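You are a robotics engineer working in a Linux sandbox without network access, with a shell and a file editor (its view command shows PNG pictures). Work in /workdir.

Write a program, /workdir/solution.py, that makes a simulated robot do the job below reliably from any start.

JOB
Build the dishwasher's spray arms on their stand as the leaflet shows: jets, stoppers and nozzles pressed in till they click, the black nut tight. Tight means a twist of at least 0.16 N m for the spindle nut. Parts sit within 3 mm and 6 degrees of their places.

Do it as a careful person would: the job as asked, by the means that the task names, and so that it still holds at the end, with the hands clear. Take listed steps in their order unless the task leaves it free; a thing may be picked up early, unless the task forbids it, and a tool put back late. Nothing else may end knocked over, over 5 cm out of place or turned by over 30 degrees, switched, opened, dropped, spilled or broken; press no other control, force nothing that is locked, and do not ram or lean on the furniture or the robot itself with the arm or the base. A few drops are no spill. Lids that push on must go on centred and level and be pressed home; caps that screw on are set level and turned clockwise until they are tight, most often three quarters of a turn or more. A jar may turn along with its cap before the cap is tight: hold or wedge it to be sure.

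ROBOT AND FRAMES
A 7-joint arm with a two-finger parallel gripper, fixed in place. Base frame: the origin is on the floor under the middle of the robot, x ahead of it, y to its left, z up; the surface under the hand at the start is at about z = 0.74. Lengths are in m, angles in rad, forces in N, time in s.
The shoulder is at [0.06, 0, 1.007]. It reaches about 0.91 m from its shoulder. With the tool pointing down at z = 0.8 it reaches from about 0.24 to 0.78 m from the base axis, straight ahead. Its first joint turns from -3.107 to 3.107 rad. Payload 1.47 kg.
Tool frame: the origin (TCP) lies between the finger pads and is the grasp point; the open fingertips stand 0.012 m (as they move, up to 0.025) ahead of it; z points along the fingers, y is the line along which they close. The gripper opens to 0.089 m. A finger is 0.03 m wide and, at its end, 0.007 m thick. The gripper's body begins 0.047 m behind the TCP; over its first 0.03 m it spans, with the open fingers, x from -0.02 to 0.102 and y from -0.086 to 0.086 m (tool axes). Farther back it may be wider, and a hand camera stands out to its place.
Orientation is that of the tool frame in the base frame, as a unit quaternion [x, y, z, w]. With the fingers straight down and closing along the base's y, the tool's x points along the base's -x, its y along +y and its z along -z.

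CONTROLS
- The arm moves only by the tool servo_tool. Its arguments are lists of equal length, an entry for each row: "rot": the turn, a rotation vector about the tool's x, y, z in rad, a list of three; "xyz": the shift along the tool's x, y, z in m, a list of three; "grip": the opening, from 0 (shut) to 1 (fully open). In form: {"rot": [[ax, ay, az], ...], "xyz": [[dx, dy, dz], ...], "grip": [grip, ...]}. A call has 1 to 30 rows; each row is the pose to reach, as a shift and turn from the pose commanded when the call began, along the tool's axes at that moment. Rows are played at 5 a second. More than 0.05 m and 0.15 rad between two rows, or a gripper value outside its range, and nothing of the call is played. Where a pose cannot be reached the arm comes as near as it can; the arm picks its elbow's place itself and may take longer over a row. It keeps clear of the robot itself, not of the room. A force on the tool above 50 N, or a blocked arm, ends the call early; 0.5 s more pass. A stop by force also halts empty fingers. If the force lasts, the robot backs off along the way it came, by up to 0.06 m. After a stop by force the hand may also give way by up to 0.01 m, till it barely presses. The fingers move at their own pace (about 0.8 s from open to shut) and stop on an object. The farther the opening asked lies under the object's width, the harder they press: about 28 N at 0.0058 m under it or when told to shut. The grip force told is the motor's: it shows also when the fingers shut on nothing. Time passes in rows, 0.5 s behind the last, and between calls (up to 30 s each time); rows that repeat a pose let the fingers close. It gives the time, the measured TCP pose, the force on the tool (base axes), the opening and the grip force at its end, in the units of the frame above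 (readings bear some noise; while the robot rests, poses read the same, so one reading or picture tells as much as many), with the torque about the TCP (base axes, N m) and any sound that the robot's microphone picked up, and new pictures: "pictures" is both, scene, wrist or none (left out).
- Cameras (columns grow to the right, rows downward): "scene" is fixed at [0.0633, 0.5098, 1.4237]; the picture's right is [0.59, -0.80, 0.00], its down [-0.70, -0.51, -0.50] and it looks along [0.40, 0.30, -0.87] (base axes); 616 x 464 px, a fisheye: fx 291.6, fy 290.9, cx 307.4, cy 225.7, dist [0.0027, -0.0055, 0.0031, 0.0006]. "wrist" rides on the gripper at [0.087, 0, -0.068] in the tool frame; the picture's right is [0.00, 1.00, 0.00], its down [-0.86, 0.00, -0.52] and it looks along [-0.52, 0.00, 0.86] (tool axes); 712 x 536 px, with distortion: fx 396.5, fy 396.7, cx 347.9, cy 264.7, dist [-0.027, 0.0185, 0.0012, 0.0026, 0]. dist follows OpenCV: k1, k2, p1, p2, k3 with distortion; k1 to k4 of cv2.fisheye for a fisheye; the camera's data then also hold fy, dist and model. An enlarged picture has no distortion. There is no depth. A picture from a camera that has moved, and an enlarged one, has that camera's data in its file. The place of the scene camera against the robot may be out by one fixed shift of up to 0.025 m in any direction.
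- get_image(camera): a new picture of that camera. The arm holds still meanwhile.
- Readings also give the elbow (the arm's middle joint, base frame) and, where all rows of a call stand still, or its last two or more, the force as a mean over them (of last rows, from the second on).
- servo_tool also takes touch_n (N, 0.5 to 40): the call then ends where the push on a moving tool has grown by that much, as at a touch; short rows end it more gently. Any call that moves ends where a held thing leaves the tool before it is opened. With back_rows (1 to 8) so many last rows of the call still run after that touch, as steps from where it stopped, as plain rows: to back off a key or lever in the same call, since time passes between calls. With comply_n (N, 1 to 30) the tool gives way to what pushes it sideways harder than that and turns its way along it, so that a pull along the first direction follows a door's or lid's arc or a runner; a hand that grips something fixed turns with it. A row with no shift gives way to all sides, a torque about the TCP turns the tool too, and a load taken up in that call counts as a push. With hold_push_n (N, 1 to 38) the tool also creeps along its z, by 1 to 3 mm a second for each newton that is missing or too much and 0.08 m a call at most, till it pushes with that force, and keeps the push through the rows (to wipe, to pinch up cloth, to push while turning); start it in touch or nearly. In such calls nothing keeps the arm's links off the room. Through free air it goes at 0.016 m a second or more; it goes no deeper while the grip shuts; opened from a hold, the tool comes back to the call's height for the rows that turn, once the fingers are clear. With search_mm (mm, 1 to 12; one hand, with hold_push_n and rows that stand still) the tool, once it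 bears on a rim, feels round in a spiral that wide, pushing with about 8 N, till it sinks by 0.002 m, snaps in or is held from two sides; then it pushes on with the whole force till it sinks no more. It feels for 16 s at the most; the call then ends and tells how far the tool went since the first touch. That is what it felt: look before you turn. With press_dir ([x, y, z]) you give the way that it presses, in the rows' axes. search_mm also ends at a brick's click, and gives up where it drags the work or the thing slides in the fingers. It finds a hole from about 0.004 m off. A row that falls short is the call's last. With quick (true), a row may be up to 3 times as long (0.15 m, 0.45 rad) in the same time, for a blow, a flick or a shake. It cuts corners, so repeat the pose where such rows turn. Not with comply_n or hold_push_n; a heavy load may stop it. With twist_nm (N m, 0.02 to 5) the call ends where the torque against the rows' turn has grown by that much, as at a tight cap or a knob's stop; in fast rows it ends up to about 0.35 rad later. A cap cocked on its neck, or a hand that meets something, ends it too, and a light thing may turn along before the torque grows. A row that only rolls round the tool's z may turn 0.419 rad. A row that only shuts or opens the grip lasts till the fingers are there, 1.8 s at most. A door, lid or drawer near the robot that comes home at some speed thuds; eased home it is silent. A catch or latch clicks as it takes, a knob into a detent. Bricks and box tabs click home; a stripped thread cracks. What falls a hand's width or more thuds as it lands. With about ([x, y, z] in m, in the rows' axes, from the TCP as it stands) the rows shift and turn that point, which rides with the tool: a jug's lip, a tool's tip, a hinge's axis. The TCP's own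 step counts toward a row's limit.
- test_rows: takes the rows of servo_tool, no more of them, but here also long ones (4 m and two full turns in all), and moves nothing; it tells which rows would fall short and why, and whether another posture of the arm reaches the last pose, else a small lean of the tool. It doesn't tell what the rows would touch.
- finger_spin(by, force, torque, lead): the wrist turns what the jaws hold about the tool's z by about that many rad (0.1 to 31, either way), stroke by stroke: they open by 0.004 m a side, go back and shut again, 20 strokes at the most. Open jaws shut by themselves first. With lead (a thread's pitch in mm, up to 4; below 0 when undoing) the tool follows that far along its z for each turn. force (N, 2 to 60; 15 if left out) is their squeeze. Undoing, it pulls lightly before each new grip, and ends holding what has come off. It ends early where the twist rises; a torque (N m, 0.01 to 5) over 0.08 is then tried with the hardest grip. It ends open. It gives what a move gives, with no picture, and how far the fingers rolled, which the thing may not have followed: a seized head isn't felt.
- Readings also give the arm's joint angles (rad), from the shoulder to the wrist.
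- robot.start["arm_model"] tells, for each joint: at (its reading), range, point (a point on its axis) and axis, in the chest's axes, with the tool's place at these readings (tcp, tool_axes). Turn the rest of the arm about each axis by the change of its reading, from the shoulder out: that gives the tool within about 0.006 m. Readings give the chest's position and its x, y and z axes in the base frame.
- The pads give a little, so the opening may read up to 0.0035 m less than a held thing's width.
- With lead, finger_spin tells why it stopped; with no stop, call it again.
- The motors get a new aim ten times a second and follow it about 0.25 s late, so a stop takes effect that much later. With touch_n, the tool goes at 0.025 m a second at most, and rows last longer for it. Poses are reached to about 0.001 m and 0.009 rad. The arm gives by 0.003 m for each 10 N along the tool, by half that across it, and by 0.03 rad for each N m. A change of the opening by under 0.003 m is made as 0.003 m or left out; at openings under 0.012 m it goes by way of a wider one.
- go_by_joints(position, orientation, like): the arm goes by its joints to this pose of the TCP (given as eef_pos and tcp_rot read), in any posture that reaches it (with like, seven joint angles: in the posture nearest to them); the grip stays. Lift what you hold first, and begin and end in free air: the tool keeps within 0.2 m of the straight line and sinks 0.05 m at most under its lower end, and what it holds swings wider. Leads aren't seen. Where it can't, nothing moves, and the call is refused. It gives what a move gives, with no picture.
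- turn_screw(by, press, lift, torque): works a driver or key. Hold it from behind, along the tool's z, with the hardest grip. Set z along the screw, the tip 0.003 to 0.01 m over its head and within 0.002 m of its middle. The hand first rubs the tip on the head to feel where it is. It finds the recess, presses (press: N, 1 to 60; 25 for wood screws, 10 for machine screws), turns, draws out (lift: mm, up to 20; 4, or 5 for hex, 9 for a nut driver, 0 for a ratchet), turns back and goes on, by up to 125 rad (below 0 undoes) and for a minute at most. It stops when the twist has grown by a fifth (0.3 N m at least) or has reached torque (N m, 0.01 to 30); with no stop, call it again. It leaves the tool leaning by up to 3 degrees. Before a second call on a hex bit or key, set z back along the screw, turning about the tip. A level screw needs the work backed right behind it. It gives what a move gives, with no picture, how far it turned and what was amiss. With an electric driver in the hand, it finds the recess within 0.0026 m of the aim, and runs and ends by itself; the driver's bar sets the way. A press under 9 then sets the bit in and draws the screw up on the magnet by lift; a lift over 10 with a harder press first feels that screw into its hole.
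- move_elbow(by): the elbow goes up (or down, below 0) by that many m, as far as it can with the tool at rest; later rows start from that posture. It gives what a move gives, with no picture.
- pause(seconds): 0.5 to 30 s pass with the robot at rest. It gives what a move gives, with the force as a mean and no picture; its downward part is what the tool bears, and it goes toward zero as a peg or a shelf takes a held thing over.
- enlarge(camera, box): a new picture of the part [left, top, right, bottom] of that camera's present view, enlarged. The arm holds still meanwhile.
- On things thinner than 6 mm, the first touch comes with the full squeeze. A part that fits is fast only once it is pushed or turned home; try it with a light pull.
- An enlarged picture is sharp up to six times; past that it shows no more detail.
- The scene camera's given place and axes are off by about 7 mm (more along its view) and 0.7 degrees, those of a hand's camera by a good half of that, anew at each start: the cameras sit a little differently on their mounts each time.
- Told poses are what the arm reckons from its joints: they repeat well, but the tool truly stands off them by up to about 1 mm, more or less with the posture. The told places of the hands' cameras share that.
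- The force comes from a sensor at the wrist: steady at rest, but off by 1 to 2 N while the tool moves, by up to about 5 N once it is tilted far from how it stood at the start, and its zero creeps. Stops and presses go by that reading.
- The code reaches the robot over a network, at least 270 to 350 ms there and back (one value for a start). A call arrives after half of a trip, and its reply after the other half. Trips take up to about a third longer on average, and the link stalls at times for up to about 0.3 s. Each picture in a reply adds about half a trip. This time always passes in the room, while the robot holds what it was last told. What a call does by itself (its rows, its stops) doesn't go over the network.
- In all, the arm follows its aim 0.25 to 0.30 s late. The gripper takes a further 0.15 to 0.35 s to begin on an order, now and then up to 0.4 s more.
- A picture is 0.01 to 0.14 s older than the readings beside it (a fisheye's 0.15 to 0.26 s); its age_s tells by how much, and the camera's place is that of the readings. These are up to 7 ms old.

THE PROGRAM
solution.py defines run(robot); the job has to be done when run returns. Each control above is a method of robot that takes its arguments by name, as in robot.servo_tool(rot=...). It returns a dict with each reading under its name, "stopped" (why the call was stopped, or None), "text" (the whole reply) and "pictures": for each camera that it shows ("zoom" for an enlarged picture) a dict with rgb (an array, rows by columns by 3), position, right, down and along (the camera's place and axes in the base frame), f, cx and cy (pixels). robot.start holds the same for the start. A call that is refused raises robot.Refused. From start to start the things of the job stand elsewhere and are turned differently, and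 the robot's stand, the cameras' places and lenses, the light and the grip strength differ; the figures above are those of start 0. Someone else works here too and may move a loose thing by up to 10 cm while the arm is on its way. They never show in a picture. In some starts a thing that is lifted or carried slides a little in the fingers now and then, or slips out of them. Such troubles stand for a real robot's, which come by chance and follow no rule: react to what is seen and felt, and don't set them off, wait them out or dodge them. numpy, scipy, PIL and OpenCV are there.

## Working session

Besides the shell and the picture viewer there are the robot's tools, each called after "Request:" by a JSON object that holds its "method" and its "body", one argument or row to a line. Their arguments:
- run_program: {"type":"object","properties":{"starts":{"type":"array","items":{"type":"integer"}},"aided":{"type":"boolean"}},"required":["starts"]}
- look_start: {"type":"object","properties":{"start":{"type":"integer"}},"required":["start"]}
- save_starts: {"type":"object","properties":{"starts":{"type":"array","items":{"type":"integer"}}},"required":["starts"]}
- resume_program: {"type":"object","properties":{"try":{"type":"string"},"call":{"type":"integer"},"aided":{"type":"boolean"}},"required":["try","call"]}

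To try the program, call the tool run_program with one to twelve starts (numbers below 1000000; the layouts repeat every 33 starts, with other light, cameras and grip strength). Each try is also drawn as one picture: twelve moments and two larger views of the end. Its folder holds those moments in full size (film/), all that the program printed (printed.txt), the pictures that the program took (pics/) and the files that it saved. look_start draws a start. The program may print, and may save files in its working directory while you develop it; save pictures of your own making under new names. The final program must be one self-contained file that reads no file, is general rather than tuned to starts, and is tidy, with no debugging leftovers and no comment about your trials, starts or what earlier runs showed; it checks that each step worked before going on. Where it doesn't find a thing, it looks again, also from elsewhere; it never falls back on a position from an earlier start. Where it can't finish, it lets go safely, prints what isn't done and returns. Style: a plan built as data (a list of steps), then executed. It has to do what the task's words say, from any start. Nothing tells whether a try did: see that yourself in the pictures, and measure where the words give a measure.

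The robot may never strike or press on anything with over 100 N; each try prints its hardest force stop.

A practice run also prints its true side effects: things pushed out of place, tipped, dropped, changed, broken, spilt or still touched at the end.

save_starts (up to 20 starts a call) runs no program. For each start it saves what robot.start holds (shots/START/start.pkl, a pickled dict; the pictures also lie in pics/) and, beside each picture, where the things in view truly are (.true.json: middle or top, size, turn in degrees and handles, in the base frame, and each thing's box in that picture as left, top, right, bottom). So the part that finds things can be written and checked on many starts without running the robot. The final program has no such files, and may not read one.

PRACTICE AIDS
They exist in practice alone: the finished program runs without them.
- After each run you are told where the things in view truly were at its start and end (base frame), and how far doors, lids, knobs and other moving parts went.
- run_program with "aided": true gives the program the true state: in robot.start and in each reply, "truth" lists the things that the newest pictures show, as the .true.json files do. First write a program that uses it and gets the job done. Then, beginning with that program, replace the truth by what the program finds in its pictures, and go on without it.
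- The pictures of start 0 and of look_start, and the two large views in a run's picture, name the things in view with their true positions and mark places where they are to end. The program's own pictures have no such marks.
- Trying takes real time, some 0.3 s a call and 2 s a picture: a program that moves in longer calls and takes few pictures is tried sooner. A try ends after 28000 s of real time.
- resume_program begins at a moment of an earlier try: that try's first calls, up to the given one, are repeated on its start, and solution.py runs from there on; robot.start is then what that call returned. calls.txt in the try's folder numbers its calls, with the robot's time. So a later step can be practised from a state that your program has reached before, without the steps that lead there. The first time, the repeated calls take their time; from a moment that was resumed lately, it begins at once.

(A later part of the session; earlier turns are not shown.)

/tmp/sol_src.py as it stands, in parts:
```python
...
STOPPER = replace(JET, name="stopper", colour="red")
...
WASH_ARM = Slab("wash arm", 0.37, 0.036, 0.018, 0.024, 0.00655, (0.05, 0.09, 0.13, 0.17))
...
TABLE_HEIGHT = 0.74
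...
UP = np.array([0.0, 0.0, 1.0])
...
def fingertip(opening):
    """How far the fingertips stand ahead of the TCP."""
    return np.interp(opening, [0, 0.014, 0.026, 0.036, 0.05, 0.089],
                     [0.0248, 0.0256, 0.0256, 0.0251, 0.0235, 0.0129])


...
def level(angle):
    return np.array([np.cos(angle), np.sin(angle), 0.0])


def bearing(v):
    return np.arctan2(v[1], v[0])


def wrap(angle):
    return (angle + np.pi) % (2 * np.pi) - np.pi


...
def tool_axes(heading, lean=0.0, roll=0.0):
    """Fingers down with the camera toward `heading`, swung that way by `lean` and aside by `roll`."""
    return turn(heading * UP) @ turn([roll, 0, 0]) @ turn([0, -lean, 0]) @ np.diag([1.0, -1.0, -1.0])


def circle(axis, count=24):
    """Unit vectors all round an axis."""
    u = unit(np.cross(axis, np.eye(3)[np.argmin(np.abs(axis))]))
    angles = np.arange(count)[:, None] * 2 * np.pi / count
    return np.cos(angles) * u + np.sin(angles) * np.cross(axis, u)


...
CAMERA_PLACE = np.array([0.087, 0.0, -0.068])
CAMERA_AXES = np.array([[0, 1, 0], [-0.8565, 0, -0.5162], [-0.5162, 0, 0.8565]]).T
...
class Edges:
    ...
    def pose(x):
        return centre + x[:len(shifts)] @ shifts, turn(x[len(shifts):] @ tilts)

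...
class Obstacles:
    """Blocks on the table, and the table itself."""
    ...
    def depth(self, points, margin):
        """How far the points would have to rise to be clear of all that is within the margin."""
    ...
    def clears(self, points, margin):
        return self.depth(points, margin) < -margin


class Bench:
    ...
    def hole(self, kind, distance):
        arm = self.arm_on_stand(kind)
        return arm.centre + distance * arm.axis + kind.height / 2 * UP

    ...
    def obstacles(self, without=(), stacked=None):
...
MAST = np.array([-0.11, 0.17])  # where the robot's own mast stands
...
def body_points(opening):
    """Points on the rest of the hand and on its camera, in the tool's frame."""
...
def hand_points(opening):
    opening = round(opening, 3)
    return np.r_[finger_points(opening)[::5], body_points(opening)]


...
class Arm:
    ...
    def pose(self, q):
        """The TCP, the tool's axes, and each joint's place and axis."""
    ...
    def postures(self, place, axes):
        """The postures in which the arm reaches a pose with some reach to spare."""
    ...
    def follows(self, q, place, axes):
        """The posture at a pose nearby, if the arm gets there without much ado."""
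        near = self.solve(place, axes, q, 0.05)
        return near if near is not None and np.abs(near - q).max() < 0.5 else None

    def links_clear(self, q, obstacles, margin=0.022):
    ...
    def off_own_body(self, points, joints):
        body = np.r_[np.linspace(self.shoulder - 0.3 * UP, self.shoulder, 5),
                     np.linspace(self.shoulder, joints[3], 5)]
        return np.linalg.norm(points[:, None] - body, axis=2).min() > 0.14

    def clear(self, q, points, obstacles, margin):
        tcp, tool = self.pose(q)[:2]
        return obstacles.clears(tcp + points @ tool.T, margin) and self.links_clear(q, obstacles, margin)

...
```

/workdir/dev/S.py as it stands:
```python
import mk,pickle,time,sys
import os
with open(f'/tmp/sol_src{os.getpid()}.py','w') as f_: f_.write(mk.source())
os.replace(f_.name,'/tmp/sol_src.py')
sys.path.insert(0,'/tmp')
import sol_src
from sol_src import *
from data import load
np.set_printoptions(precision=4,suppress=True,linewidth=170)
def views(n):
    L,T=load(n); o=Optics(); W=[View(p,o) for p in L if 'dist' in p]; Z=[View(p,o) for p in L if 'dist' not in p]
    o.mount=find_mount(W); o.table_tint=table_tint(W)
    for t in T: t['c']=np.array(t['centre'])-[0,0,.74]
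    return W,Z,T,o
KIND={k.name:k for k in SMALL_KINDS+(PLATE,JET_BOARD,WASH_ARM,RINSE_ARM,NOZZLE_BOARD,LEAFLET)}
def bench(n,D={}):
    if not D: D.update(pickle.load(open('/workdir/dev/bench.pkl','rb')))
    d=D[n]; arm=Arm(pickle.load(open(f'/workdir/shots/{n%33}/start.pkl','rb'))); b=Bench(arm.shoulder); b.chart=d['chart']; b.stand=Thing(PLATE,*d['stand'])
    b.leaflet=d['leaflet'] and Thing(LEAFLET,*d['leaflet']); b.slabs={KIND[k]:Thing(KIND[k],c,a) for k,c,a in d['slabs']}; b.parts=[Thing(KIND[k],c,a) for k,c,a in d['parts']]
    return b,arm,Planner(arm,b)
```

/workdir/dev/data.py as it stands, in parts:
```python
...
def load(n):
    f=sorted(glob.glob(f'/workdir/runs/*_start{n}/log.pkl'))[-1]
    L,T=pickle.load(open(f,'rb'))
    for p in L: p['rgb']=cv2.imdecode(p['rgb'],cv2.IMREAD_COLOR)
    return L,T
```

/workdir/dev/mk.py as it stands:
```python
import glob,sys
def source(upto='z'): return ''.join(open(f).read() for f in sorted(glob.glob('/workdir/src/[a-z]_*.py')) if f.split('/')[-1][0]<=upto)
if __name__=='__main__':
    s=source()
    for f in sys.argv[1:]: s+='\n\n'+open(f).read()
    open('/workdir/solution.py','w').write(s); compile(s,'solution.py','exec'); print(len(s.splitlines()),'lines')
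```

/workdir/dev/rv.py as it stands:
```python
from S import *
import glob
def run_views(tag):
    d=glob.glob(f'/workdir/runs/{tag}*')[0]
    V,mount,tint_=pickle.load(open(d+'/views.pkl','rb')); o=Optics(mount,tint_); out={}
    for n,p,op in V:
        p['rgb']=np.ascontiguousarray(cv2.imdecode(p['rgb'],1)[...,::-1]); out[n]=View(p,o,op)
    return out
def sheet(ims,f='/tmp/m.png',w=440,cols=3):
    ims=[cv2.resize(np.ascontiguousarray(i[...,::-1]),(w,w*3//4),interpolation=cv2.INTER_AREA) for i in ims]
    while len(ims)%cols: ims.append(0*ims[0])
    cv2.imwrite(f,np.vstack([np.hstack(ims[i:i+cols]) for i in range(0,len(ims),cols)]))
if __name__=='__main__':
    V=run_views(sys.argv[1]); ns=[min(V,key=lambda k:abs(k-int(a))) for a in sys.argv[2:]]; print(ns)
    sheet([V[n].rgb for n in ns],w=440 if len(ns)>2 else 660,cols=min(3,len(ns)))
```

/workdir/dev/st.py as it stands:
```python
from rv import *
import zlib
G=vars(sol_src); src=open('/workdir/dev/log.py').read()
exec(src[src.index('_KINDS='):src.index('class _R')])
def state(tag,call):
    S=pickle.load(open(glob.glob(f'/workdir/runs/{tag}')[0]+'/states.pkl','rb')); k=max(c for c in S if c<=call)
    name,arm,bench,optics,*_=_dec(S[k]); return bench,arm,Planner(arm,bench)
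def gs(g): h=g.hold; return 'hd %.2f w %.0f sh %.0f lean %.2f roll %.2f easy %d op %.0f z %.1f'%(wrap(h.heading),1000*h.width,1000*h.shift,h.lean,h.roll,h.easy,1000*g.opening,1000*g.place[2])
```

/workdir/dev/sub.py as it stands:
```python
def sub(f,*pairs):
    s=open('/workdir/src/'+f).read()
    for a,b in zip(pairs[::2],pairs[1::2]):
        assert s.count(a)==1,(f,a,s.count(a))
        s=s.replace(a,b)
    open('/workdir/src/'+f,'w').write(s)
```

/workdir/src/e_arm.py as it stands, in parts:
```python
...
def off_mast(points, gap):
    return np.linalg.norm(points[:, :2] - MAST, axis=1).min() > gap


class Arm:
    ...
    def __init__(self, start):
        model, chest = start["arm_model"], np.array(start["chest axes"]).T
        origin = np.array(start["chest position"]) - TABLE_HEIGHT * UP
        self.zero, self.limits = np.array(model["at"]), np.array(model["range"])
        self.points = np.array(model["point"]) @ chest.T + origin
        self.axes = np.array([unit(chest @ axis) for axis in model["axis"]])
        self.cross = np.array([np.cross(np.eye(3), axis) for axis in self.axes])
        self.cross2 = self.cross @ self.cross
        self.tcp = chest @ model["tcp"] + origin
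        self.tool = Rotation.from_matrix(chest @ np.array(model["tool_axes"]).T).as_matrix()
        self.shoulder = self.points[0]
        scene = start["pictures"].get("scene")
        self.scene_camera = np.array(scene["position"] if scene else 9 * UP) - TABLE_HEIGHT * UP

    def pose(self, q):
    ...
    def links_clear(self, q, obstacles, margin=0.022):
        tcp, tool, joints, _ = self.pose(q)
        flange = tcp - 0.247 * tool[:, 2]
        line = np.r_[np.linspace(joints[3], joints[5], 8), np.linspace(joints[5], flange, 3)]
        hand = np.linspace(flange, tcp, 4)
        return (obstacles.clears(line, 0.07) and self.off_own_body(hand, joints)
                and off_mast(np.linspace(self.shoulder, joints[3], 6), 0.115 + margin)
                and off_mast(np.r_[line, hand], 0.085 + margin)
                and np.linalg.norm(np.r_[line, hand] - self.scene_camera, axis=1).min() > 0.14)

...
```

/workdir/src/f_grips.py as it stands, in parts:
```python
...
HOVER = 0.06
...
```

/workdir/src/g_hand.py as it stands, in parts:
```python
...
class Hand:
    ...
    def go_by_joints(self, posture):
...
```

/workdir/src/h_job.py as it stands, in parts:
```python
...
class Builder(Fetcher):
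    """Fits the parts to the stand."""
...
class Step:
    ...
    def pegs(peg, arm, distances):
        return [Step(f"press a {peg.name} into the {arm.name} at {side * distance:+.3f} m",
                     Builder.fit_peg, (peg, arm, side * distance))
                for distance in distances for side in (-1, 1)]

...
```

```bash
cd /workdir; cat dev/log.py; cat dev/sm.py; grep -n "" runs/041_start94/log.txt | sed -n '/^[0-9]*:36[0-9]/,$p' | cut -c1-220 | head -60
```

```text
import pickle, time, traceback, zlib, collections
np.set_printoptions(precision=4, suppress=True, linewidth=200)
_F=open('log.txt','w'); _N=[0]; _V=[]; _T0=time.time(); _TM=collections.Counter(); _ST={}
G=globals()
def L(*a): print(_N[0],*a,file=_F,flush=True)
def mm(v): return np.round(1000*np.asarray(v),1)
_KINDS={k.name:k for k in SMALL_KINDS+(PLATE,JET_BOARD,WASH_ARM,RINSE_ARM,NOZZLE_BOARD,LEAFLET)}
def _enc(o):
    if isinstance(o,(Round,Slab)): return ('@k',o.name)
    if isinstance(o,Chart): return ('@c',o.patch.centre,o.patch.half,o.patch.cell,zlib.compress(o.table.tobytes()))
    if isinstance(o,(Thing,Bench,Arm,Optics)): return ('@o',type(o).__name__,{k:_enc(v) for k,v in vars(o).items()})
    if isinstance(o,dict): return {_enc(k):_enc(v) for k,v in o.items()}
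    if isinstance(o,(list,tuple,set)): return type(o)(_enc(v) for v in o)
    return o.copy() if isinstance(o,np.ndarray) else o
def _dec(o):
    if isinstance(o,tuple) and o and isinstance(o[0],str) and o[0][0]=='@':
        if o[0]=='@k': return _KINDS[o[1]]
        if o[0]=='@c':
            c=Chart.__new__(Chart); c.patch=Patch(o[1],(o[2]+.5)*o[3],o[3]); c.table=np.frombuffer(zlib.decompress(o[4]),np.uint8).reshape(2*o[2]+1,-1).copy(); return c
        r=G[o[1]].__new__(G[o[1]]); vars(r).update({k:_dec(v) for k,v in o[2].items()}); return r
    if isinstance(o,dict): return {_dec(k):_dec(v) for k,v in o.items()}
    if isinstance(o,(list,tuple,set)): return type(o)(_dec(v) for v in o)
    return o
class _R:
    def __init__(s,r): s._r=r; s.start=r.start; s.Refused=r.Refused; s.last=r.start
    def __getattr__(s,n):
        f=getattr(s._r,n)
        def g(**k):
            _N[0]+=1; t=time.time()
            try: r=f(**k)
            except s.Refused as e: _N[0]-=1; L('REFUSED',n,str(e)[:100],np.round(s.last['joint angles'],2),np.round(k.get('like',0),2)); raise
            _TM[n]+=time.time()-t
            if 'joint angles' in r: s.last=r
            if r.get('heard') or (r.get('stopped') and 'as much as' not in r['stopped']): L('  ',n,r.get('heard'),(r.get('stopped') or '')[:70])
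            if n=='finger_spin': L('  spin',r.get('fingers rolled'),mm(r['eef_pos']))
            return r
        return g
def _wrap(o,n,post):
    f=o[n] if isinstance(o,dict) else getattr(o,n)
    def g(*a,**k):
        r=f(*a,**k); post(r,*a,**k); return r
    if isinstance(o,dict): o[n]=g
    else: setattr(o,n,g)
def _pic(r,h,*a):
    r.n=_N[0]; p=dict(r.picture); p['rgb']=cv2.imencode('.jpg',p['rgb'][...,::-1],[1,96])[1]; _V.append((_N[0],p,r.opening))
_wrap(Hand,'picture',_pic); _wrap(Hand,'zoom',_pic)
def _mv(r,h,*a,**k):
    if k.get('rest') or k.get('touch_n') or k.get('opening')==0: L('    mv',mm(h.place),'d',mm(h.place-h.aim),'F',h.push.round(1),'T',h.torque,'o',mm(h.opening),'touch'*r)
_wrap(Hand,'move',_mv)
_wrap(G,'find_rim',lambda r,v,near,rad,*a:L('  rim',mm(rad),mm(near),None if r is None else mm(r-near)))
_wrap(G,'measure_rinse_arm',lambda r,v,arm,*a:L('  rinse',None if r is None else round(wrap(bearing(r)-bearing(_B.bench.stand.across)),3)))
_wrap(G,'measure_held',lambda r,v,c,ax,rad:L('  held',mm(rad[0]),mm(c),None if r is None else '%s %s'%(mm(r[0]-c),(r[1]-ax).round(3))))
_wrap(Fetcher,'hover_over',lambda g,s,p:L(' grip',p.kind.name,mm(p.centre),p.axis.round(2),'ready',g.hold.ready,'lean',g.hold.lean,'roll',g.hold.roll,'shift',g.hold.shift,'op',g.opening,'easy'*g.hold.easy,'w',mm(g.hold.width)))
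_wrap(Fetcher,'put_down',lambda p,s:L(' put',p.kind.name,mm(p.centre)))
_wrap(Fetcher,'measure_stand',lambda p,s:L(' stand',mm(s.bench.stand.centre),np.degrees(bearing(s.bench.stand.axis)),'mount',s.hand.optics.mount))
_wrap(Bench,'read_survey',lambda r,b,v:L(' survey',[k.name for k in b.slabs],b.leaflet is not None,len(b.clutter),{k.name:len(b.loose(k)) for k in SMALL_KINDS}))
_refit=Fetcher.refit
def _rf(s,p,ax):
    c,a=p.centre,p.axis; fp=G['fit_part']; sc=[]
    def w(*x): r=fp(*x); sc.append(round(float(r[1]),2)); return r
    G['fit_part']=w
    try: _refit(s,p,ax)
    finally: G['fit_part']=fp; L('  refit',p.kind.name,mm(c),mm(p.centre-c),round(wrap(bearing(p.axis)-bearing(a)),2),sc)
Fetcher.refit=_rf
_attempt=attempt
def attempt(b,step,*a,**k):
    G['_B']=b; L('STEP',step.name,'%.0fs'%(time.time()-_T0))
    _ST[_N[0]]=_enc((step.name,b.arm,b.bench,b.hand.optics,b.hand.asked,{k:v for k,v in b.hand.lens.items() if k!='rgb'},b.hand.lens['rgb'].shape))
    pickle.dump(_ST,open('states.pkl','wb'))
    return _attempt(b,step,*a,**k)
def restore(robot,tag,call):
    import glob
    name,arm,bench,optics,asked,lens,shape=_dec(pickle.load(open(glob.glob(f'/workdir/runs/{tag}*')[0]+'/states.pkl','rb'))[call])
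    return assemble(robot,arm,bench,optics,asked,dict(lens,rgb=np.zeros(shape,np.uint8)),call),name
def assemble(robot,arm,bench,optics,asked,lens,call):
    _N[0]=call; robot.start=dict(robot.start,pictures={'wrist':lens}); b=Builder.__new__(Builder); b.arm,b.bench=arm,bench; b.hand=h=Hand(robot,arm); h.optics=optics; h.asked=asked
    h.read(robot.start); h.aim=h.place; b.planner=Planner(arm,bench); b.tried=[]; G['_B']=b
    return b
_mi=Mishap.__init__
def _m(s,*a): _mi(s,*a); L('MISHAP',*a)
Mishap.__init__=_m
_run=run
def run(robot):
    try: _run(_R(robot))
    except Exception: traceback.print_exc(); traceback.print_exc(file=_F)
    L('END %.0fs'%(time.time()-_T0),'cpu %.0f'%time.process_time(),{k:round(v) for k,v in _TM.items()}); o=_B.hand.optics
    pickle.dump((_V,o.mount,o.table_tint),open('views.pkl','wb'))
_wrap(Builder,'peg_depth',lambda r,*a:L('  depth',mm(r)))
_wrap(Builder,'feel_nut',lambda r,*a:L('  nutrise',mm(r)))
_wrap(Builder,'press_home',lambda r,*a:L('  TOPPRESS'))
_wrap(Builder,'lower',lambda r,*a:L('  lower',mm(r)))
_gbj=Hand.go_by_joints
def _g(h,q):
    if h.held is not None: L('  fixposture',(h.joints-q).round(2),mm(h.place-h.arm.pose(q)[0]))
    return _gbj(h,q)
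Hand.go_by_joints=_g
import sys,glob,re
for tag in sys.argv[1:]:
  for d in sorted(glob.glob(f'/workdir/runs/{tag}*')):
    try: T=open(d+'/log.txt').read().splitlines()
    except FileNotFoundError: print(d,open(d+'/printed.txt').read()[-600:]); continue
    out=[]; step=''; F=[]; last=0; low=[]
    for l in T:
        w=l.split()
        if ' STEP ' in l: step=' '.join(w[2:-1]).replace('press a ','').replace('into the ','').replace(' on the spindle','')
        m=re.search(r'F \[([^\]]*)\]',l)
        if m: last=float(m.group(1).split()[2])
        if 'snap' in l: F.append(round(last))
        if ' lower ' in l or 'nutrise' in l: low.append(w[-1])
        if any(k in l for k in ('MISHAP','thud','crack','limit','Error')) or (' depth' in l and float(w[-1])<5): out.append(f'  {" ".join(w)[:70]} [{step}]')
    print(d.split('/')[-1],' '.join(T[-1].split()[:3]),'snaps',len(F),'low',' '.join(low),'puts',sum(' put ' in l and 'STEP' not in l for l in T),'top',sum('TOPPRESS' in l for l in T),'ref',sum('REFUSED' in l for l in T)); print('\n'.join(out[:8])) if out else 0
169:362 STEP press a stopper into the wash arm at -0.170 m 773s
170:370   refit stopper [288.7 520.8   8.2] [ 0.  -0.3  0. ] -0.01 [0.97]
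171:375   refit stopper [288.7 520.5   8.2] [1.3 1.7 0. ] 0.01 [0.96]
172:376  grip stopper [290.1 522.2   8.2] [-0.53 -0.85  0.  ] ready True lean -0.14 roll 0.0 shift -0.015 op 0.027 easy w 17.0
173:377     mv [281.1 508.   27.8] d [-0.  -0.1 -0. ] F [ 0.2 -0.2  0.1] T [ 0.03 -0.06 -0.01] o 27.3 
174:378     mv [281.  507.9  27.8] d [-0.1 -0.2 -0. ] F [ 0.2 -0.1  0.1] T [ 0.02 -0.04 -0.01] o 16.8 
175:385   fixposture [ 0.42 -0.   -0.5   0.02  0.13 -0.09 -0.1 ] [-0.2  0.1  0.6]
176:391   fixposture [ 0.51 -0.08 -0.53  0.    0.12 -0.22 -0.02] [ 0.1  0.6 -0.5]
177:393   rim 6.6 [261.6 431.1  57. ] [-0.2  1.4  0. ]
178:395   rim 6.6 [261.4 432.5  57. ] [0.2 0.5 0. ]
179:395   held 6.6 [-1.9  0.  20.1] [ 1.7  0.1 -0.2] [ 0.001 -0.001  0.009]
180:397     mv [241.9 428.9  88.7] d [ 0.  -0.6  0.4] F [0.  0.  0.4] T [-0.02 -0.08 -0.1 ] o 16.8 
181:398     mv [242.5 429.3  79.8] d [ 0.6 -0.2  0.5] F [ 1.3 -1.   0.2] T [-0.05 -0.1  -0.09] o 16.8 
182:399     mv [242.3 429.   77.8] d [ 0.2 -0.3  0.5] F [ 2.  -2.1  0.3] T [-0.05 -0.14 -0.1 ] o 16.8 
183:400     mv [242.3 428.8  76.5] d [-0.1 -0.2  1.2] F [ 0.8 -1.5  2.8] T [-0.04 -0.16 -0.14] o 16.8 
184:401     mv [242.3 428.9  76.3] d [-0.2  0.1  3. ] F [ 0.1 -3.   7.1] T [-0.06 -0.23 -0.15] o 16.8 
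185:402     mv [242.3 428.9  76.2] d [-0.2  0.6  4.9] F [ 0.2 -2.8 11. ] T [-0.04 -0.31 -0.15] o 16.8 
186:403     mv [242.3 429.   76. ] d [-0.2  1.1  6.7] F [-0.4 -4.2 15.7] T [-0.07 -0.37 -0.18] o 16.8 
187:404     mv [242.5 429.1  75.8] d [0.  1.8 8.5] F [-0.3 -3.7 19.4] T [-0.04 -0.45 -0.17] o 16.8 
188:405     mv [242.5 428.6  76.2] d [0.1 2.4 4. ] F [1.  1.1 8.4] T [ 0.02 -0.25 -0.07] o 16.8 
189:406     mv [242.4 428.2  76.3] d [-0.3  1.7  2.4] F [0.7 1.3 4. ] T [ 0.02 -0.18 -0.08] o 16.8 
190:407   held 6.6 [-0.5  0.1 20.2] [ 0.3 -0.  -0.3] [ 0.001 -0.001  0.01 ]
191:407   depth 7.6
192:408     mv [242.3 429.1  76.4] d [ 0.2 -0.4  1.5] F [ 1.6 -2.1  2.9] T [-0.05 -0.19 -0.17] o 16.8 
193:412 MISHAP there is no way to the stopper
194:425  survey ['jet board', 'rinse arm', 'nozzle board'] True 0 {'jet': 0, 'stopper': 1, 'nozzle': 4, 'spacer': 1, 'bearing ring': 1, 'spindle nut': 1}
195:425 MISHAP there is no way to the stopper
196:436  survey ['jet board', 'rinse arm', 'nozzle board'] True 0 {'jet': 0, 'stopper': 1, 'nozzle': 4, 'spacer': 1, 'bearing ring': 1, 'spindle nut': 1}
197:436 MISHAP there is no way to the stopper
198:447  survey ['jet board', 'rinse arm', 'nozzle board'] True 0 {'jet': 0, 'stopper': 1, 'nozzle': 4, 'spacer': 1, 'bearing ring': 1, 'spindle nut': 1}
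199:447 MISHAP there is no way to the stopper
200:458  survey ['jet board', 'rinse arm', 'nozzle board'] True 0 {'jet': 0, 'stopper': 1, 'nozzle': 4, 'spacer': 1, 'bearing ring': 1, 'spindle nut': 1}
201:458 MISHAP there is no way to the stopper
202:469  survey ['jet board', 'rinse arm', 'nozzle board'] True 0 {'jet': 0, 'stopper': 1, 'nozzle': 4, 'spacer': 1, 'bearing ring': 1, 'spindle nut': 1}
203:469 STEP let go 948s
204:469 END 948s cpu 43 {'go_by_joints': 154, 'get_image': 56, 'enlarge': 86, 'servo_tool': 604}
```

```bash
cd /workdir/dev; export OMP_NUM_THREADS=1; cat > t2.py <<'E'
from st import *
np.set_printoptions(precision=3,suppress=True,linewidth=200)
b,arm,pl=state('041_start94',362)
b.pegs[WASH_ARM,-0.17]=False
peg=STOPPER
top=b.hole(WASH_ARM,-0.17)+(peg.length-peg.stem_length)*UP
print(top,b.stand.centre,b.stand.axis, b.leaflet.centre,b.leaflet.axis,b.leaflet.across)
ob=b.obstacles()
outward=level(bearing(top-b.stand.centre))
for hd in bearing(outward)+np.pi/4*np.arange(8):
    axes=tool_axes(hd); place=top+fingertip(0)*UP
    print('hd %.2f'%wrap(hd),'twist %.2f'%wrap(hd-pl.outward(top)),'body',round(ob.depth(place+body_points(0.0)@axes.T,0.004),4))
    for q in arm.postures(place,axes):
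        bf=arm.follows(q,place+HOVER*UP,axes)
        print('   ',q,bf is not None,arm.links_clear(q,ob), bf is not None and arm.links_clear(bf,ob), arm.clear(bf,hand_points(0.023),ob,0.005) if bf is not None else None)
E
python3 t2.py
```

```text
[0.262 0.431 0.073] [0.381 0.311 0.004] [ 0.705 -0.709  0.   ] [0.582 0.539 0.135] [ 0.646 -0.763  0.   ] [ 0.763  0.646 -0.   ]
hd 2.35 twist 1.22 body -0.129
    [ 1.133  0.203 -0.     2.193 -0.     0.746 -1.22 ] True True False False
hd 3.14 twist 2.01 body -0.129
    [ 1.133  0.203 -0.     2.193 -0.     0.746 -2.005] True True False False
hd -2.36 twist 2.79 body -0.129
    [ 1.133  0.203 -0.     2.193 -0.     0.746 -2.791] True True False False
hd -1.57 twist -2.71 body -0.129
    [ 1.133  0.203 -0.     2.193 -0.     0.746  2.707] True True False False
hd -0.79 twist -1.92 body -0.129
    [ 1.133  0.203 -0.     2.193 -0.     0.746  1.922] True True False False
hd -0.00 twist -1.14 body -0.129
    [ 1.133  0.203 -0.     2.193 -0.     0.746  1.136] True True False False
hd 0.78 twist -0.35 body -0.129
    [ 1.133  0.203 -0.     2.193 -0.     0.746  0.351] True True False False
hd 1.57 twist 0.43 body -0.129
    [ 1.133  0.203 -0.     2.193 -0.     0.746 -0.435] True True False False
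```

```bash
cd /workdir/dev; export OMP_NUM_THREADS=1; cat >> t2.py <<'E'
print('---',arm.scene_camera)
for qq in (q,bf):
    tcp, tool, joints, _ = arm.pose(qq)
    flange = tcp - 0.247 * tool[:, 2]
    line = np.r_[np.linspace(joints[3], joints[5], 8), np.linspace(joints[5], flange, 3)]
    hand = np.linspace(flange, tcp, 4)
    print(joints[3],joints[5],flange,tcp)
    print(ob.clears(line,0.07),arm.off_own_body(hand,joints),np.linalg.norm(np.linspace(arm.shoulder, joints[3], 6)[:, :2] - MAST, axis=1).min(), np.linalg.norm(np.r_[line, hand] - arm.scene_camera, axis=1).min())
print(ob.rows[ob.rows[:,7]>0.15])
E
python3 t2.py | sed -n '/^---/,$p'; cat ../runs/041_start94/pics/*scene.json 2>/dev/null | head -20; ls ../runs/041_start94/ ../runs/041_start94/pics | head -20
```

```text
--- [0.218 0.492 0.52 ]
[0.107 0.1   0.544] [0.229 0.362 0.345] [0.262 0.431 0.345] [0.262 0.431 0.098]
True True 0.22607301896372237 0.1910036491294152
[0.095 0.074 0.553] [0.229 0.362 0.405] [0.262 0.431 0.405] [0.262 0.431 0.158]
True True 0.22597228548392537 0.1379214069577885
[[ 0.658  0.604  0.646 -0.763  0.215  0.08   0.     0.158  0.   ]
 [ 0.663  0.607  0.646 -0.763  0.215  0.074  0.     0.185  0.   ]
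 [ 0.667  0.611  0.646 -0.763  0.215  0.068  0.     0.211  0.   ]
 [ 0.672  0.615  0.646 -0.763  0.215  0.062  0.     0.238  0.   ]
 [ 0.676  0.619  0.646 -0.763  0.215  0.056  0.     0.264  0.   ]
 [ 0.681  0.623  0.646 -0.763  0.215  0.05   0.     0.27   0.   ]]
{"position": [0.2178, 0.4925, 1.2603], "right": [-0.9622, 0.2724, 0.0], "down": [0.2647, 0.935, -0.2359], "along": [-0.0643, -0.227, -0.9718], "f": 291.6, "cx": 307.4, "cy": 225.7, "fy": 290.9, "dist": [0.0027, -0.0055, 0.0031, 0.0006], "model": "fisheye", "age_s": 0.189}../runs/041_start94/:
calls.txt
film
film.png
log.txt
pics
printed.txt
solution.py
states.pkl
views.pkl

../runs/041_start94/pics:
000_scene.json
000_scene.png
000_wrist.json
000_wrist.png
003_wrist.json
003_wrist.png
006_wrist.json
006_wrist.png
```

```bash
cd /workdir; python3 - <<'E'
import glob,pickle,numpy as np,json
np.set_printoptions(precision=2,suppress=True)
for d in sorted(glob.glob('shots/*'),key=lambda s:int(s.split('/')[1])):
    s=pickle.load(open(d+'/start.pkl','rb')); p=s['pictures']['scene']
    print(d.split('/')[1],np.array(p['position'])-[0,0,.74],end=' | ')
print()
for d in sorted(glob.glob('runs/0[34][16-8]_start*')):
    try: p=json.load(open(d+'/pics/000_scene.json')); print(d.split('/')[1],np.array(p['position'])-[0,0,.74],end=' | ')
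    except Exception as e: pass
E
```

```text
0 [0.06 0.51 0.68] | 1 [ 0.07 -0.47  0.55] | 2 [ 0.38 -0.48  0.53] | 3 [0.38 0.48 0.7 ] | 4 [ 0.41 -0.49  0.69] | 5 [0.38 0.63 0.54] | 6 [0.05 0.48 0.52] | 7 [ 0.39 -0.47  0.7 ] | 8 [ 0.24 -0.48  0.69] | 9 [ 0.06 -0.64  0.53] | 10 [0.08 0.49 0.7 ] | 11 [0.07 0.65 0.53] | 12 [ 0.42 -0.62  0.7 ] | 13 [ 0.21 -0.47  0.7 ] | 14 [0.23 0.5  0.52] | 15 [ 0.42 -0.49  0.53] | 16 [0.41 0.47 0.55] | 17 [0.23 0.65 0.52] | 18 [ 0.39 -0.47  0.56] | 19 [0.24 0.65 0.68] | 20 [ 0.4  -0.47  0.55] | 21 [ 0.24 -0.47  0.55] | 22 [0.39 0.49 0.68] | 23 [ 0.39 -0.62  0.55] | 24 [0.4  0.48 0.68] | 25 [ 0.07 -0.48  0.55] | 26 [ 0.42 -0.63  0.7 ] | 27 [0.24 0.65 0.53] | 28 [0.21 0.63 0.69] | 29 [0.41 0.62 0.54] | 30 [0.06 0.64 0.52] | 31 [0.22 0.63 0.53] | 32 [ 0.25 -0.49  0.7 ] | 
036_start0 [0.06 0.51 0.68] | 036_start10 [0.08 0.49 0.7 ] | 036_start13 [ 0.21 -0.47  0.7 ] | 036_start18 [ 0.39 -0.47  0.56] | 036_start2 [ 0.38 -0.48  0.53] | 036_start25 [ 0.07 -0.48  0.55] | 036_start29 [0.41 0.62 0.54] | 036_start7 [ 0.39 -0.47  0.7 ] | 037_start67 [ 0.42 -0.49  0.53] | 037_start69 [ 0.38 -0.49  0.69] | 037_start70 [0.21 0.48 0.69] | 037_start72 [0.24 0.65 0.52] | 037_start76 [0.08 0.63 0.55] | 037_start77 [ 0.23 -0.63  0.69] | 037_start80 [ 0.24 -0.64  0.53] | 037_start82 [ 0.42 -0.64  0.53] | 037_start87 [0.23 0.49 0.68] | 037_start90 [0.24 0.64 0.53] | 037_start93 [0.07 0.51 0.53] | 037_start95 [ 0.21 -0.63  0.53] | 038_start67 [ 0.42 -0.49  0.53] | 038_start69 [ 0.38 -0.49  0.69] | 038_start77 [ 0.23 -0.63  0.69] | 038_start82 [ 0.42 -0.64  0.53] | 041_start71 [ 0.24 -0.49  0.69] | 041_start74 [ 0.42 -0.48  0.69] | 041_start75 [0.06 0.62 0.55] | 041_start78 [0.24 0.64 0.53] | 041_start81 [0.42 0.64 0.53] | 041_start83 [0.07 0.64 0.69] | 041_start85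 [0.41 0.49 0.52] | 041_start86 [0.07 0.62 0.7 ] | 041_start88 [0.4  0.64 0.68] | 041_start89 [ 0.38 -0.63  0.54] | 041_start92 [ 0.25 -0.49  0.7 ] | 041_start94 [0.22 0.49 0.52] | 
```

View /workdir/runs/041_start94/film.png

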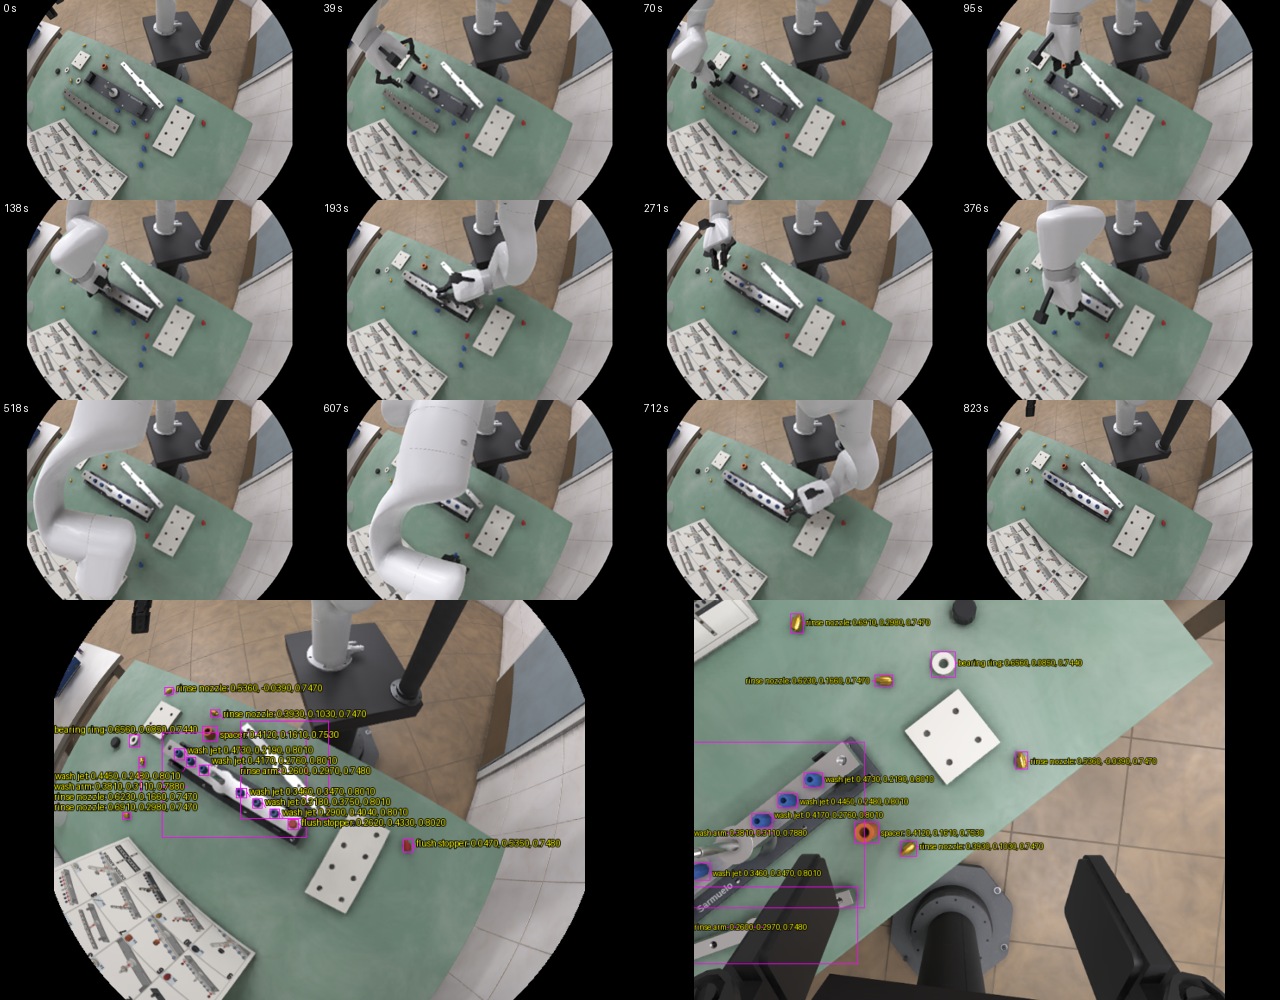

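```bash
cd /workdir/dev; cat > x6.py <<'E'
def run(robot):
    b=Builder(robot); arm,h=b.arm,b.hand
    cam=arm.scene_camera; print(cam)
    n=0
    for place in ([0.42,0.0,0.42],[0.5,0.1,0.45],[0.55,0.2,0.40]):
        place=np.array(place); d=cam-place
        hd=bearing(d); lean=np.pi/2+np.arctan2(d[2],np.hypot(d[0],d[1]))+0.35
        axes=tool_axes(hd,lean)
        try:
            r=robot.go_by_joints(position=(place+h.origin).tolist(),orientation=Rotation.from_matrix(axes).as_quat().tolist())
        except robot.Refused as e: print('refused',e); continue
        p=robot.get_image(camera='wrist')['pictures']['wrist']
        v=cam+h.origin-np.array(p['position']); uv=p['f']*np.array([v@p['right'],v@p['down']])/(v@p['along'])+[p['cx'],p['cy']]
        im=np.ascontiguousarray(p['rgb'][...,::-1]); cv2.circle(im,(int(uv[0]),int(uv[1])),int(p['f']*0.06/np.linalg.norm(v)),(0,0,255),1)
        cv2.imwrite(f'cam{n}.png',im); n+=1; print(uv,np.linalg.norm(v))
E
python3 mk.py x6.py
```

```text
2174 lines
```

Request:
{"method": "run_program", "body": {
  "starts": [94],
  "aided": true
}}

```text
start 94: the program ran to its end; ended at 1 s after 3 calls; force stops 0; side effects: none; picture: runs/042_start94/film.png
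truly, at the start (base frame, m): bearing ring middle [0.656, 0.085, 0.744], turned 11.0 degrees; wash arm middle [0.537, 0.34, 0.749], turned 137.0 degrees; spacer middle [0.412, 0.161, 0.753], turned 5.0 degrees; rinse arm middle [0.26, 0.297, 0.748], turned -64.0 degrees; bearing ring middle [0.572, 0.183, 0.744], turned -139.0 degrees; wash jet middle [0.347, 0.632, 0.748], turned 2.0 degrees; wash jet middle [0.328, 0.453, 0.749], turned 9.0 degrees; wash jet middle [0.115, 0.412, 0.748], turned 148.0 degrees; wash jet middle [0.386, 0.386, 0.748], turned -39.0 degrees; wash jet middle [0.315, 0.566, 0.748], turned -85.0 degrees; wash jet middle [0.514, 0.455, 0.748], turned -158.0 degrees; flush stopper middle [0.289, 0.521, 0.748], turned 58.0 degrees; flush stopper middle [0.047, 0.535, 0.748], turned -95.0 degrees; rinse nozzle middle [0.393, 0.103, 0.747], turned -43.0 degrees; rinse nozzle middle [0.623, 0.166, 0.747], turned -85.0 degrees; rinse nozzle middle [0.536, -0.039, 0.747], turned -161.0 degrees
truly, at the end (base frame, m): bearing ring middle [0.656, 0.085, 0.744], turned 11.0 degrees; wash arm middle [0.537, 0.34, 0.749], turned 137.0 degrees; spacer middle [0.412, 0.161, 0.753], turned 5.0 degrees; rinse arm middle [0.26, 0.297, 0.748], turned -64.0 degrees; bearing ring middle [0.572, 0.183, 0.744], turned -139.0 degrees; wash jet middle [0.347, 0.632, 0.748], turned 2.0 degrees; wash jet middle [0.328, 0.453, 0.749], turned 9.0 degrees; wash jet middle [0.115, 0.412, 0.748], turned 148.0 degrees; wash jet middle [0.386, 0.386, 0.748], turned -39.0 degrees; wash jet middle [0.315, 0.566, 0.748], turned -85.0 degrees; wash jet middle [0.514, 0.455, 0.748], turned -158.0 degrees; flush stopper middle [0.289, 0.521, 0.748], turned 58.0 degrees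; flush stopper middle [0.047, 0.535, 0.748], turned -95.0 degrees; rinse nozzle middle [0.393, 0.103, 0.747], turned -43.0 degrees; rinse nozzle middle [0.623, 0.166, 0.747], turned -85.0 degrees; rinse nozzle middle [0.536, -0.039, 0.747], turned -161.0 degrees
[0.2178 0.4925 0.5203]
refused it found no way there; nothing moved
refused it found no way there; nothing moved
refused it found no way there; nothing moved
```

```bash
cd /workdir/dev; cat > x6.py <<'E'
def run(robot):
    b=Builder(robot); arm,h=b.arm,b.hand
    cam=arm.scene_camera; print(cam,h.joints)
    rng=np.random.default_rng(0); C=[]
    for _ in range(20000):
        q=np.clip(h.joints+rng.normal(0,0.7,7),arm.limits[:,0]+.2,arm.limits[:,1]-.2)
        p,A=arm.pose(q)[:2]; v=CAMERA_AXES.T@(A.T@(cam-p)-CAMERA_PLACE)
        if p[2]>0.3 and 0.25<v[2]<0.6 and abs(v[0])<0.5*v[2] and -0.5*v[2]<v[1]<0.1*v[2] and p[0]>0.25 and np.hypot(p[0],p[1])<0.55 and arm.links_clear(q,Obstacles([])): C.append((np.abs(q-h.joints).max(),q))
    n=0
    for _,q in sorted(C,key=lambda c:c[0])[:8]:
        if not h.go_by_joints(q): print('refused'); continue
        p=robot.get_image(camera='wrist')['pictures']['wrist']
        v=cam+h.origin-np.array(p['position']); uv=p['f']*np.array([v@p['right'],v@p['down']])/(v@p['along'])+[p['cx'],p['cy']]
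        im=np.ascontiguousarray(p['rgb'][...,::-1]); cv2.circle(im,(int(uv[0]),int(uv[1])),int(p['f']*0.06/np.linalg.norm(v)),(0,0,255),1)
        cv2.imwrite(f'cam{n}.png',im); n+=1; print(uv,np.linalg.norm(v))
        if n==2: break
E
python3 mk.py x6.py
```

```text
2175 lines
```

Request:
{"method": "run_program", "body": {
  "starts": [94],
  "aided": true
}}

```text
start 94: the program ran to its end; ended at 6 s after 4 calls; force stops 0; side effects: none; picture: runs/043_start94/film.png
truly, at the start (base frame, m): bearing ring middle [0.656, 0.085, 0.744], turned 11.0 degrees; wash arm middle [0.537, 0.34, 0.749], turned 137.0 degrees; spacer middle [0.412, 0.161, 0.753], turned 5.0 degrees; rinse arm middle [0.26, 0.297, 0.748], turned -64.0 degrees; bearing ring middle [0.572, 0.183, 0.744], turned -139.0 degrees; wash jet middle [0.347, 0.632, 0.748], turned 2.0 degrees; wash jet middle [0.328, 0.453, 0.749], turned 9.0 degrees; wash jet middle [0.115, 0.412, 0.748], turned 148.0 degrees; wash jet middle [0.386, 0.386, 0.748], turned -39.0 degrees; wash jet middle [0.315, 0.566, 0.748], turned -85.0 degrees; wash jet middle [0.514, 0.455, 0.748], turned -158.0 degrees; flush stopper middle [0.289, 0.521, 0.748], turned 58.0 degrees; flush stopper middle [0.047, 0.535, 0.748], turned -95.0 degrees; rinse nozzle middle [0.393, 0.103, 0.747], turned -43.0 degrees; rinse nozzle middle [0.623, 0.166, 0.747], turned -85.0 degrees; rinse nozzle middle [0.536, -0.039, 0.747], turned -161.0 degrees
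truly, at the end (base frame, m): bearing ring middle [0.656, 0.085, 0.744], turned 11.0 degrees; wash arm middle [0.537, 0.34, 0.749], turned 137.0 degrees; spacer middle [0.412, 0.161, 0.753], turned 5.0 degrees; rinse arm middle [0.26, 0.297, 0.748], turned -64.0 degrees; bearing ring middle [0.572, 0.183, 0.744], turned -139.0 degrees; wash jet middle [0.347, 0.632, 0.748], turned 2.0 degrees; wash jet middle [0.328, 0.453, 0.749], turned 9.0 degrees; wash jet middle [0.115, 0.412, 0.748], turned 148.0 degrees; wash jet middle [0.386, 0.386, 0.748], turned -39.0 degrees; wash jet middle [0.315, 0.566, 0.748], turned -85.0 degrees; wash jet middle [0.514, 0.455, 0.748], turned -158.0 degrees; flush stopper middle [0.289, 0.521, 0.748], turned 58.0 degrees; flush stopper middle [0.047, 0.535, 0.748], turned -95.0 degrees; rinse nozzle middle [0.393, 0.103, 0.747], turned -43.0 degrees; rinse nozzle middle [0.623, 0.166, 0.747], turned -85.0 degrees; rinse nozzle middle [0.536, -0.039, 0.747], turned -161.0 degrees
[0.2178 0.4925 0.5203] [ 1.552 -0.548 -1.026  1.854 -0.463  1.592 -2.553]
[503.94271742 180.23335664] 0.4315079257673027
[267.79846826  78.47195556] 0.30541383400232536
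```

```bash
cd /workdir/runs/043_start94; python3 -c "
import cv2,numpy as np
cv2.imwrite('/tmp/m.png',np.hstack([cv2.imread('cam0.png'),cv2.imread('cam1.png')]))"
```

```text
(no output)
```

View /tmp/m.png

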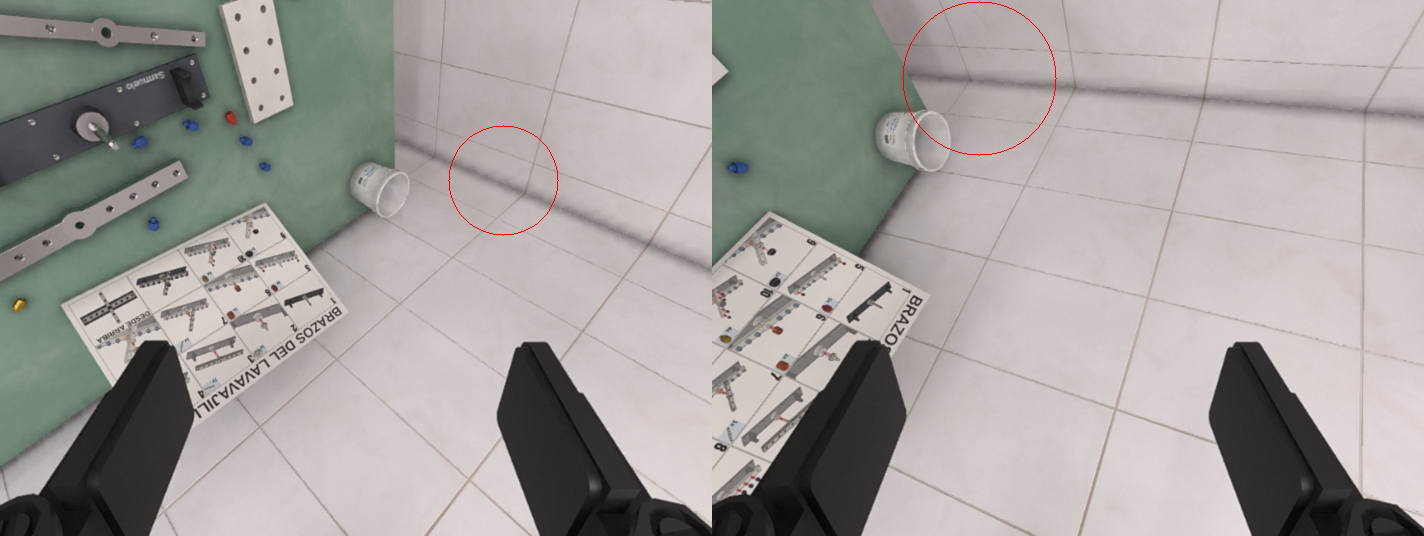

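```bash
cd /workdir/dev; export OMP_NUM_THREADS=1; python3 - <<'E'
from sub import sub
sub('e_arm.py','''        scene = start["pictures"].get("scene")
        self.scene_camera = np.array(scene["position"] if scene else 9 * UP) - TABLE_HEIGHT * UP
''','', '''                and off_mast(np.r_[line, hand], 0.085 + margin)
                and np.linalg.norm(np.r_[line, hand] - self.scene_camera, axis=1).min() > 0.14)''','''                and off_mast(np.r_[line, hand], 0.085 + margin))''')
E
awk '$1>=40 && $1<=100' ../runs/041_start88/log.txt | cut -c1-200; python3 rv.py 041_start88 52 55 57 80 85 88
```

```text
44     mv [261.4 381.9  26.4] d [0. 0. 0.] F [ 0.  -0.1  0.1] T [ 0.   -0.02  0.01] o 13.7 touch
47  put nozzle [259.9 380.    6.7]
51   refit jet [314.4 424.6  16.2] [ 0.1 -0.3  0. ] 0.01 [0.96]
55   refit jet [314.5 424.3  16.2] [-0.1  0.3  0. ] 0.01 [0.89]
56  grip jet [314.4 424.6  16.2] [-0.9  -0.44  0.  ] ready False lean 0.0 roll 0.0 shift 0.0 op 0.034 easy w 24.0
57     mv [315.1 424.6  36.6] d [0.7 0.  0.4] F [-0.1  0.  -0.2] T [ 0.04 -0.01  0.  ] o 33.6 
58     mv [312.4 423.1  36.7] d [-2.  -1.5  0.5] F [-4.5 -3.6  3.5] T [-0.04  0.14  0.1 ] o 23.9 
59    servo_tool None stopped in row 3: the force on the tool passed its limit at 50 N (the 
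59 MISHAP stopped in row 3: the force on the tool passed its limit at 50 N (the readings are from after the stop); the commanded pose is now the measured one
66     mv [300.  339.4  27.1] d [0.  0.  0.3] F [-0.1 -0.9  1. ] T [ 0.01 -0.04  0.  ] o 23.9 touch
69  put jet [299.9 340.    8.2]
80  survey ['jet board', 'wash arm', 'rinse arm', 'nozzle board'] True 0 {'jet': 6, 'stopper': 2, 'nozzle': 4, 'spacer': 1, 'bearing ring': 2, 'spindle nut': 1}
85   refit nozzle [559.9 231.6  14.7] [ 0.1 -0.5  0. ] 0.01 [0.86]
89   refit nozzle [560.  231.   14.7] [0. 0. 0.] 0.0 []
90  grip nozzle [560.  231.   14.7] [-0.8  0.6  0. ] ready False lean 0.0 roll 0.0 shift 0.0 op 0.024 easy w 14.0
91     mv [558.5 232.2  34. ] d [ 0.1 -0.  -0.6] F [-0.4  0.1  0.2] T [-0.01 -0.05  0.02] o 23.6 
92     mv [558.1 232.1  35.1] d [-0.3 -0.1  0.5] F [-0.1  0.3  0.4] T [-0.01 -0.01  0.  ] o 14.1 
99     mv [602.  300.6  27.2] d [0.  0.  0.2] F [-0.3  0.1  0.5] T [ 0.   -0.07  0.01] o 14.1 touch
[51, 55, 55, 80, 85, 89]
```

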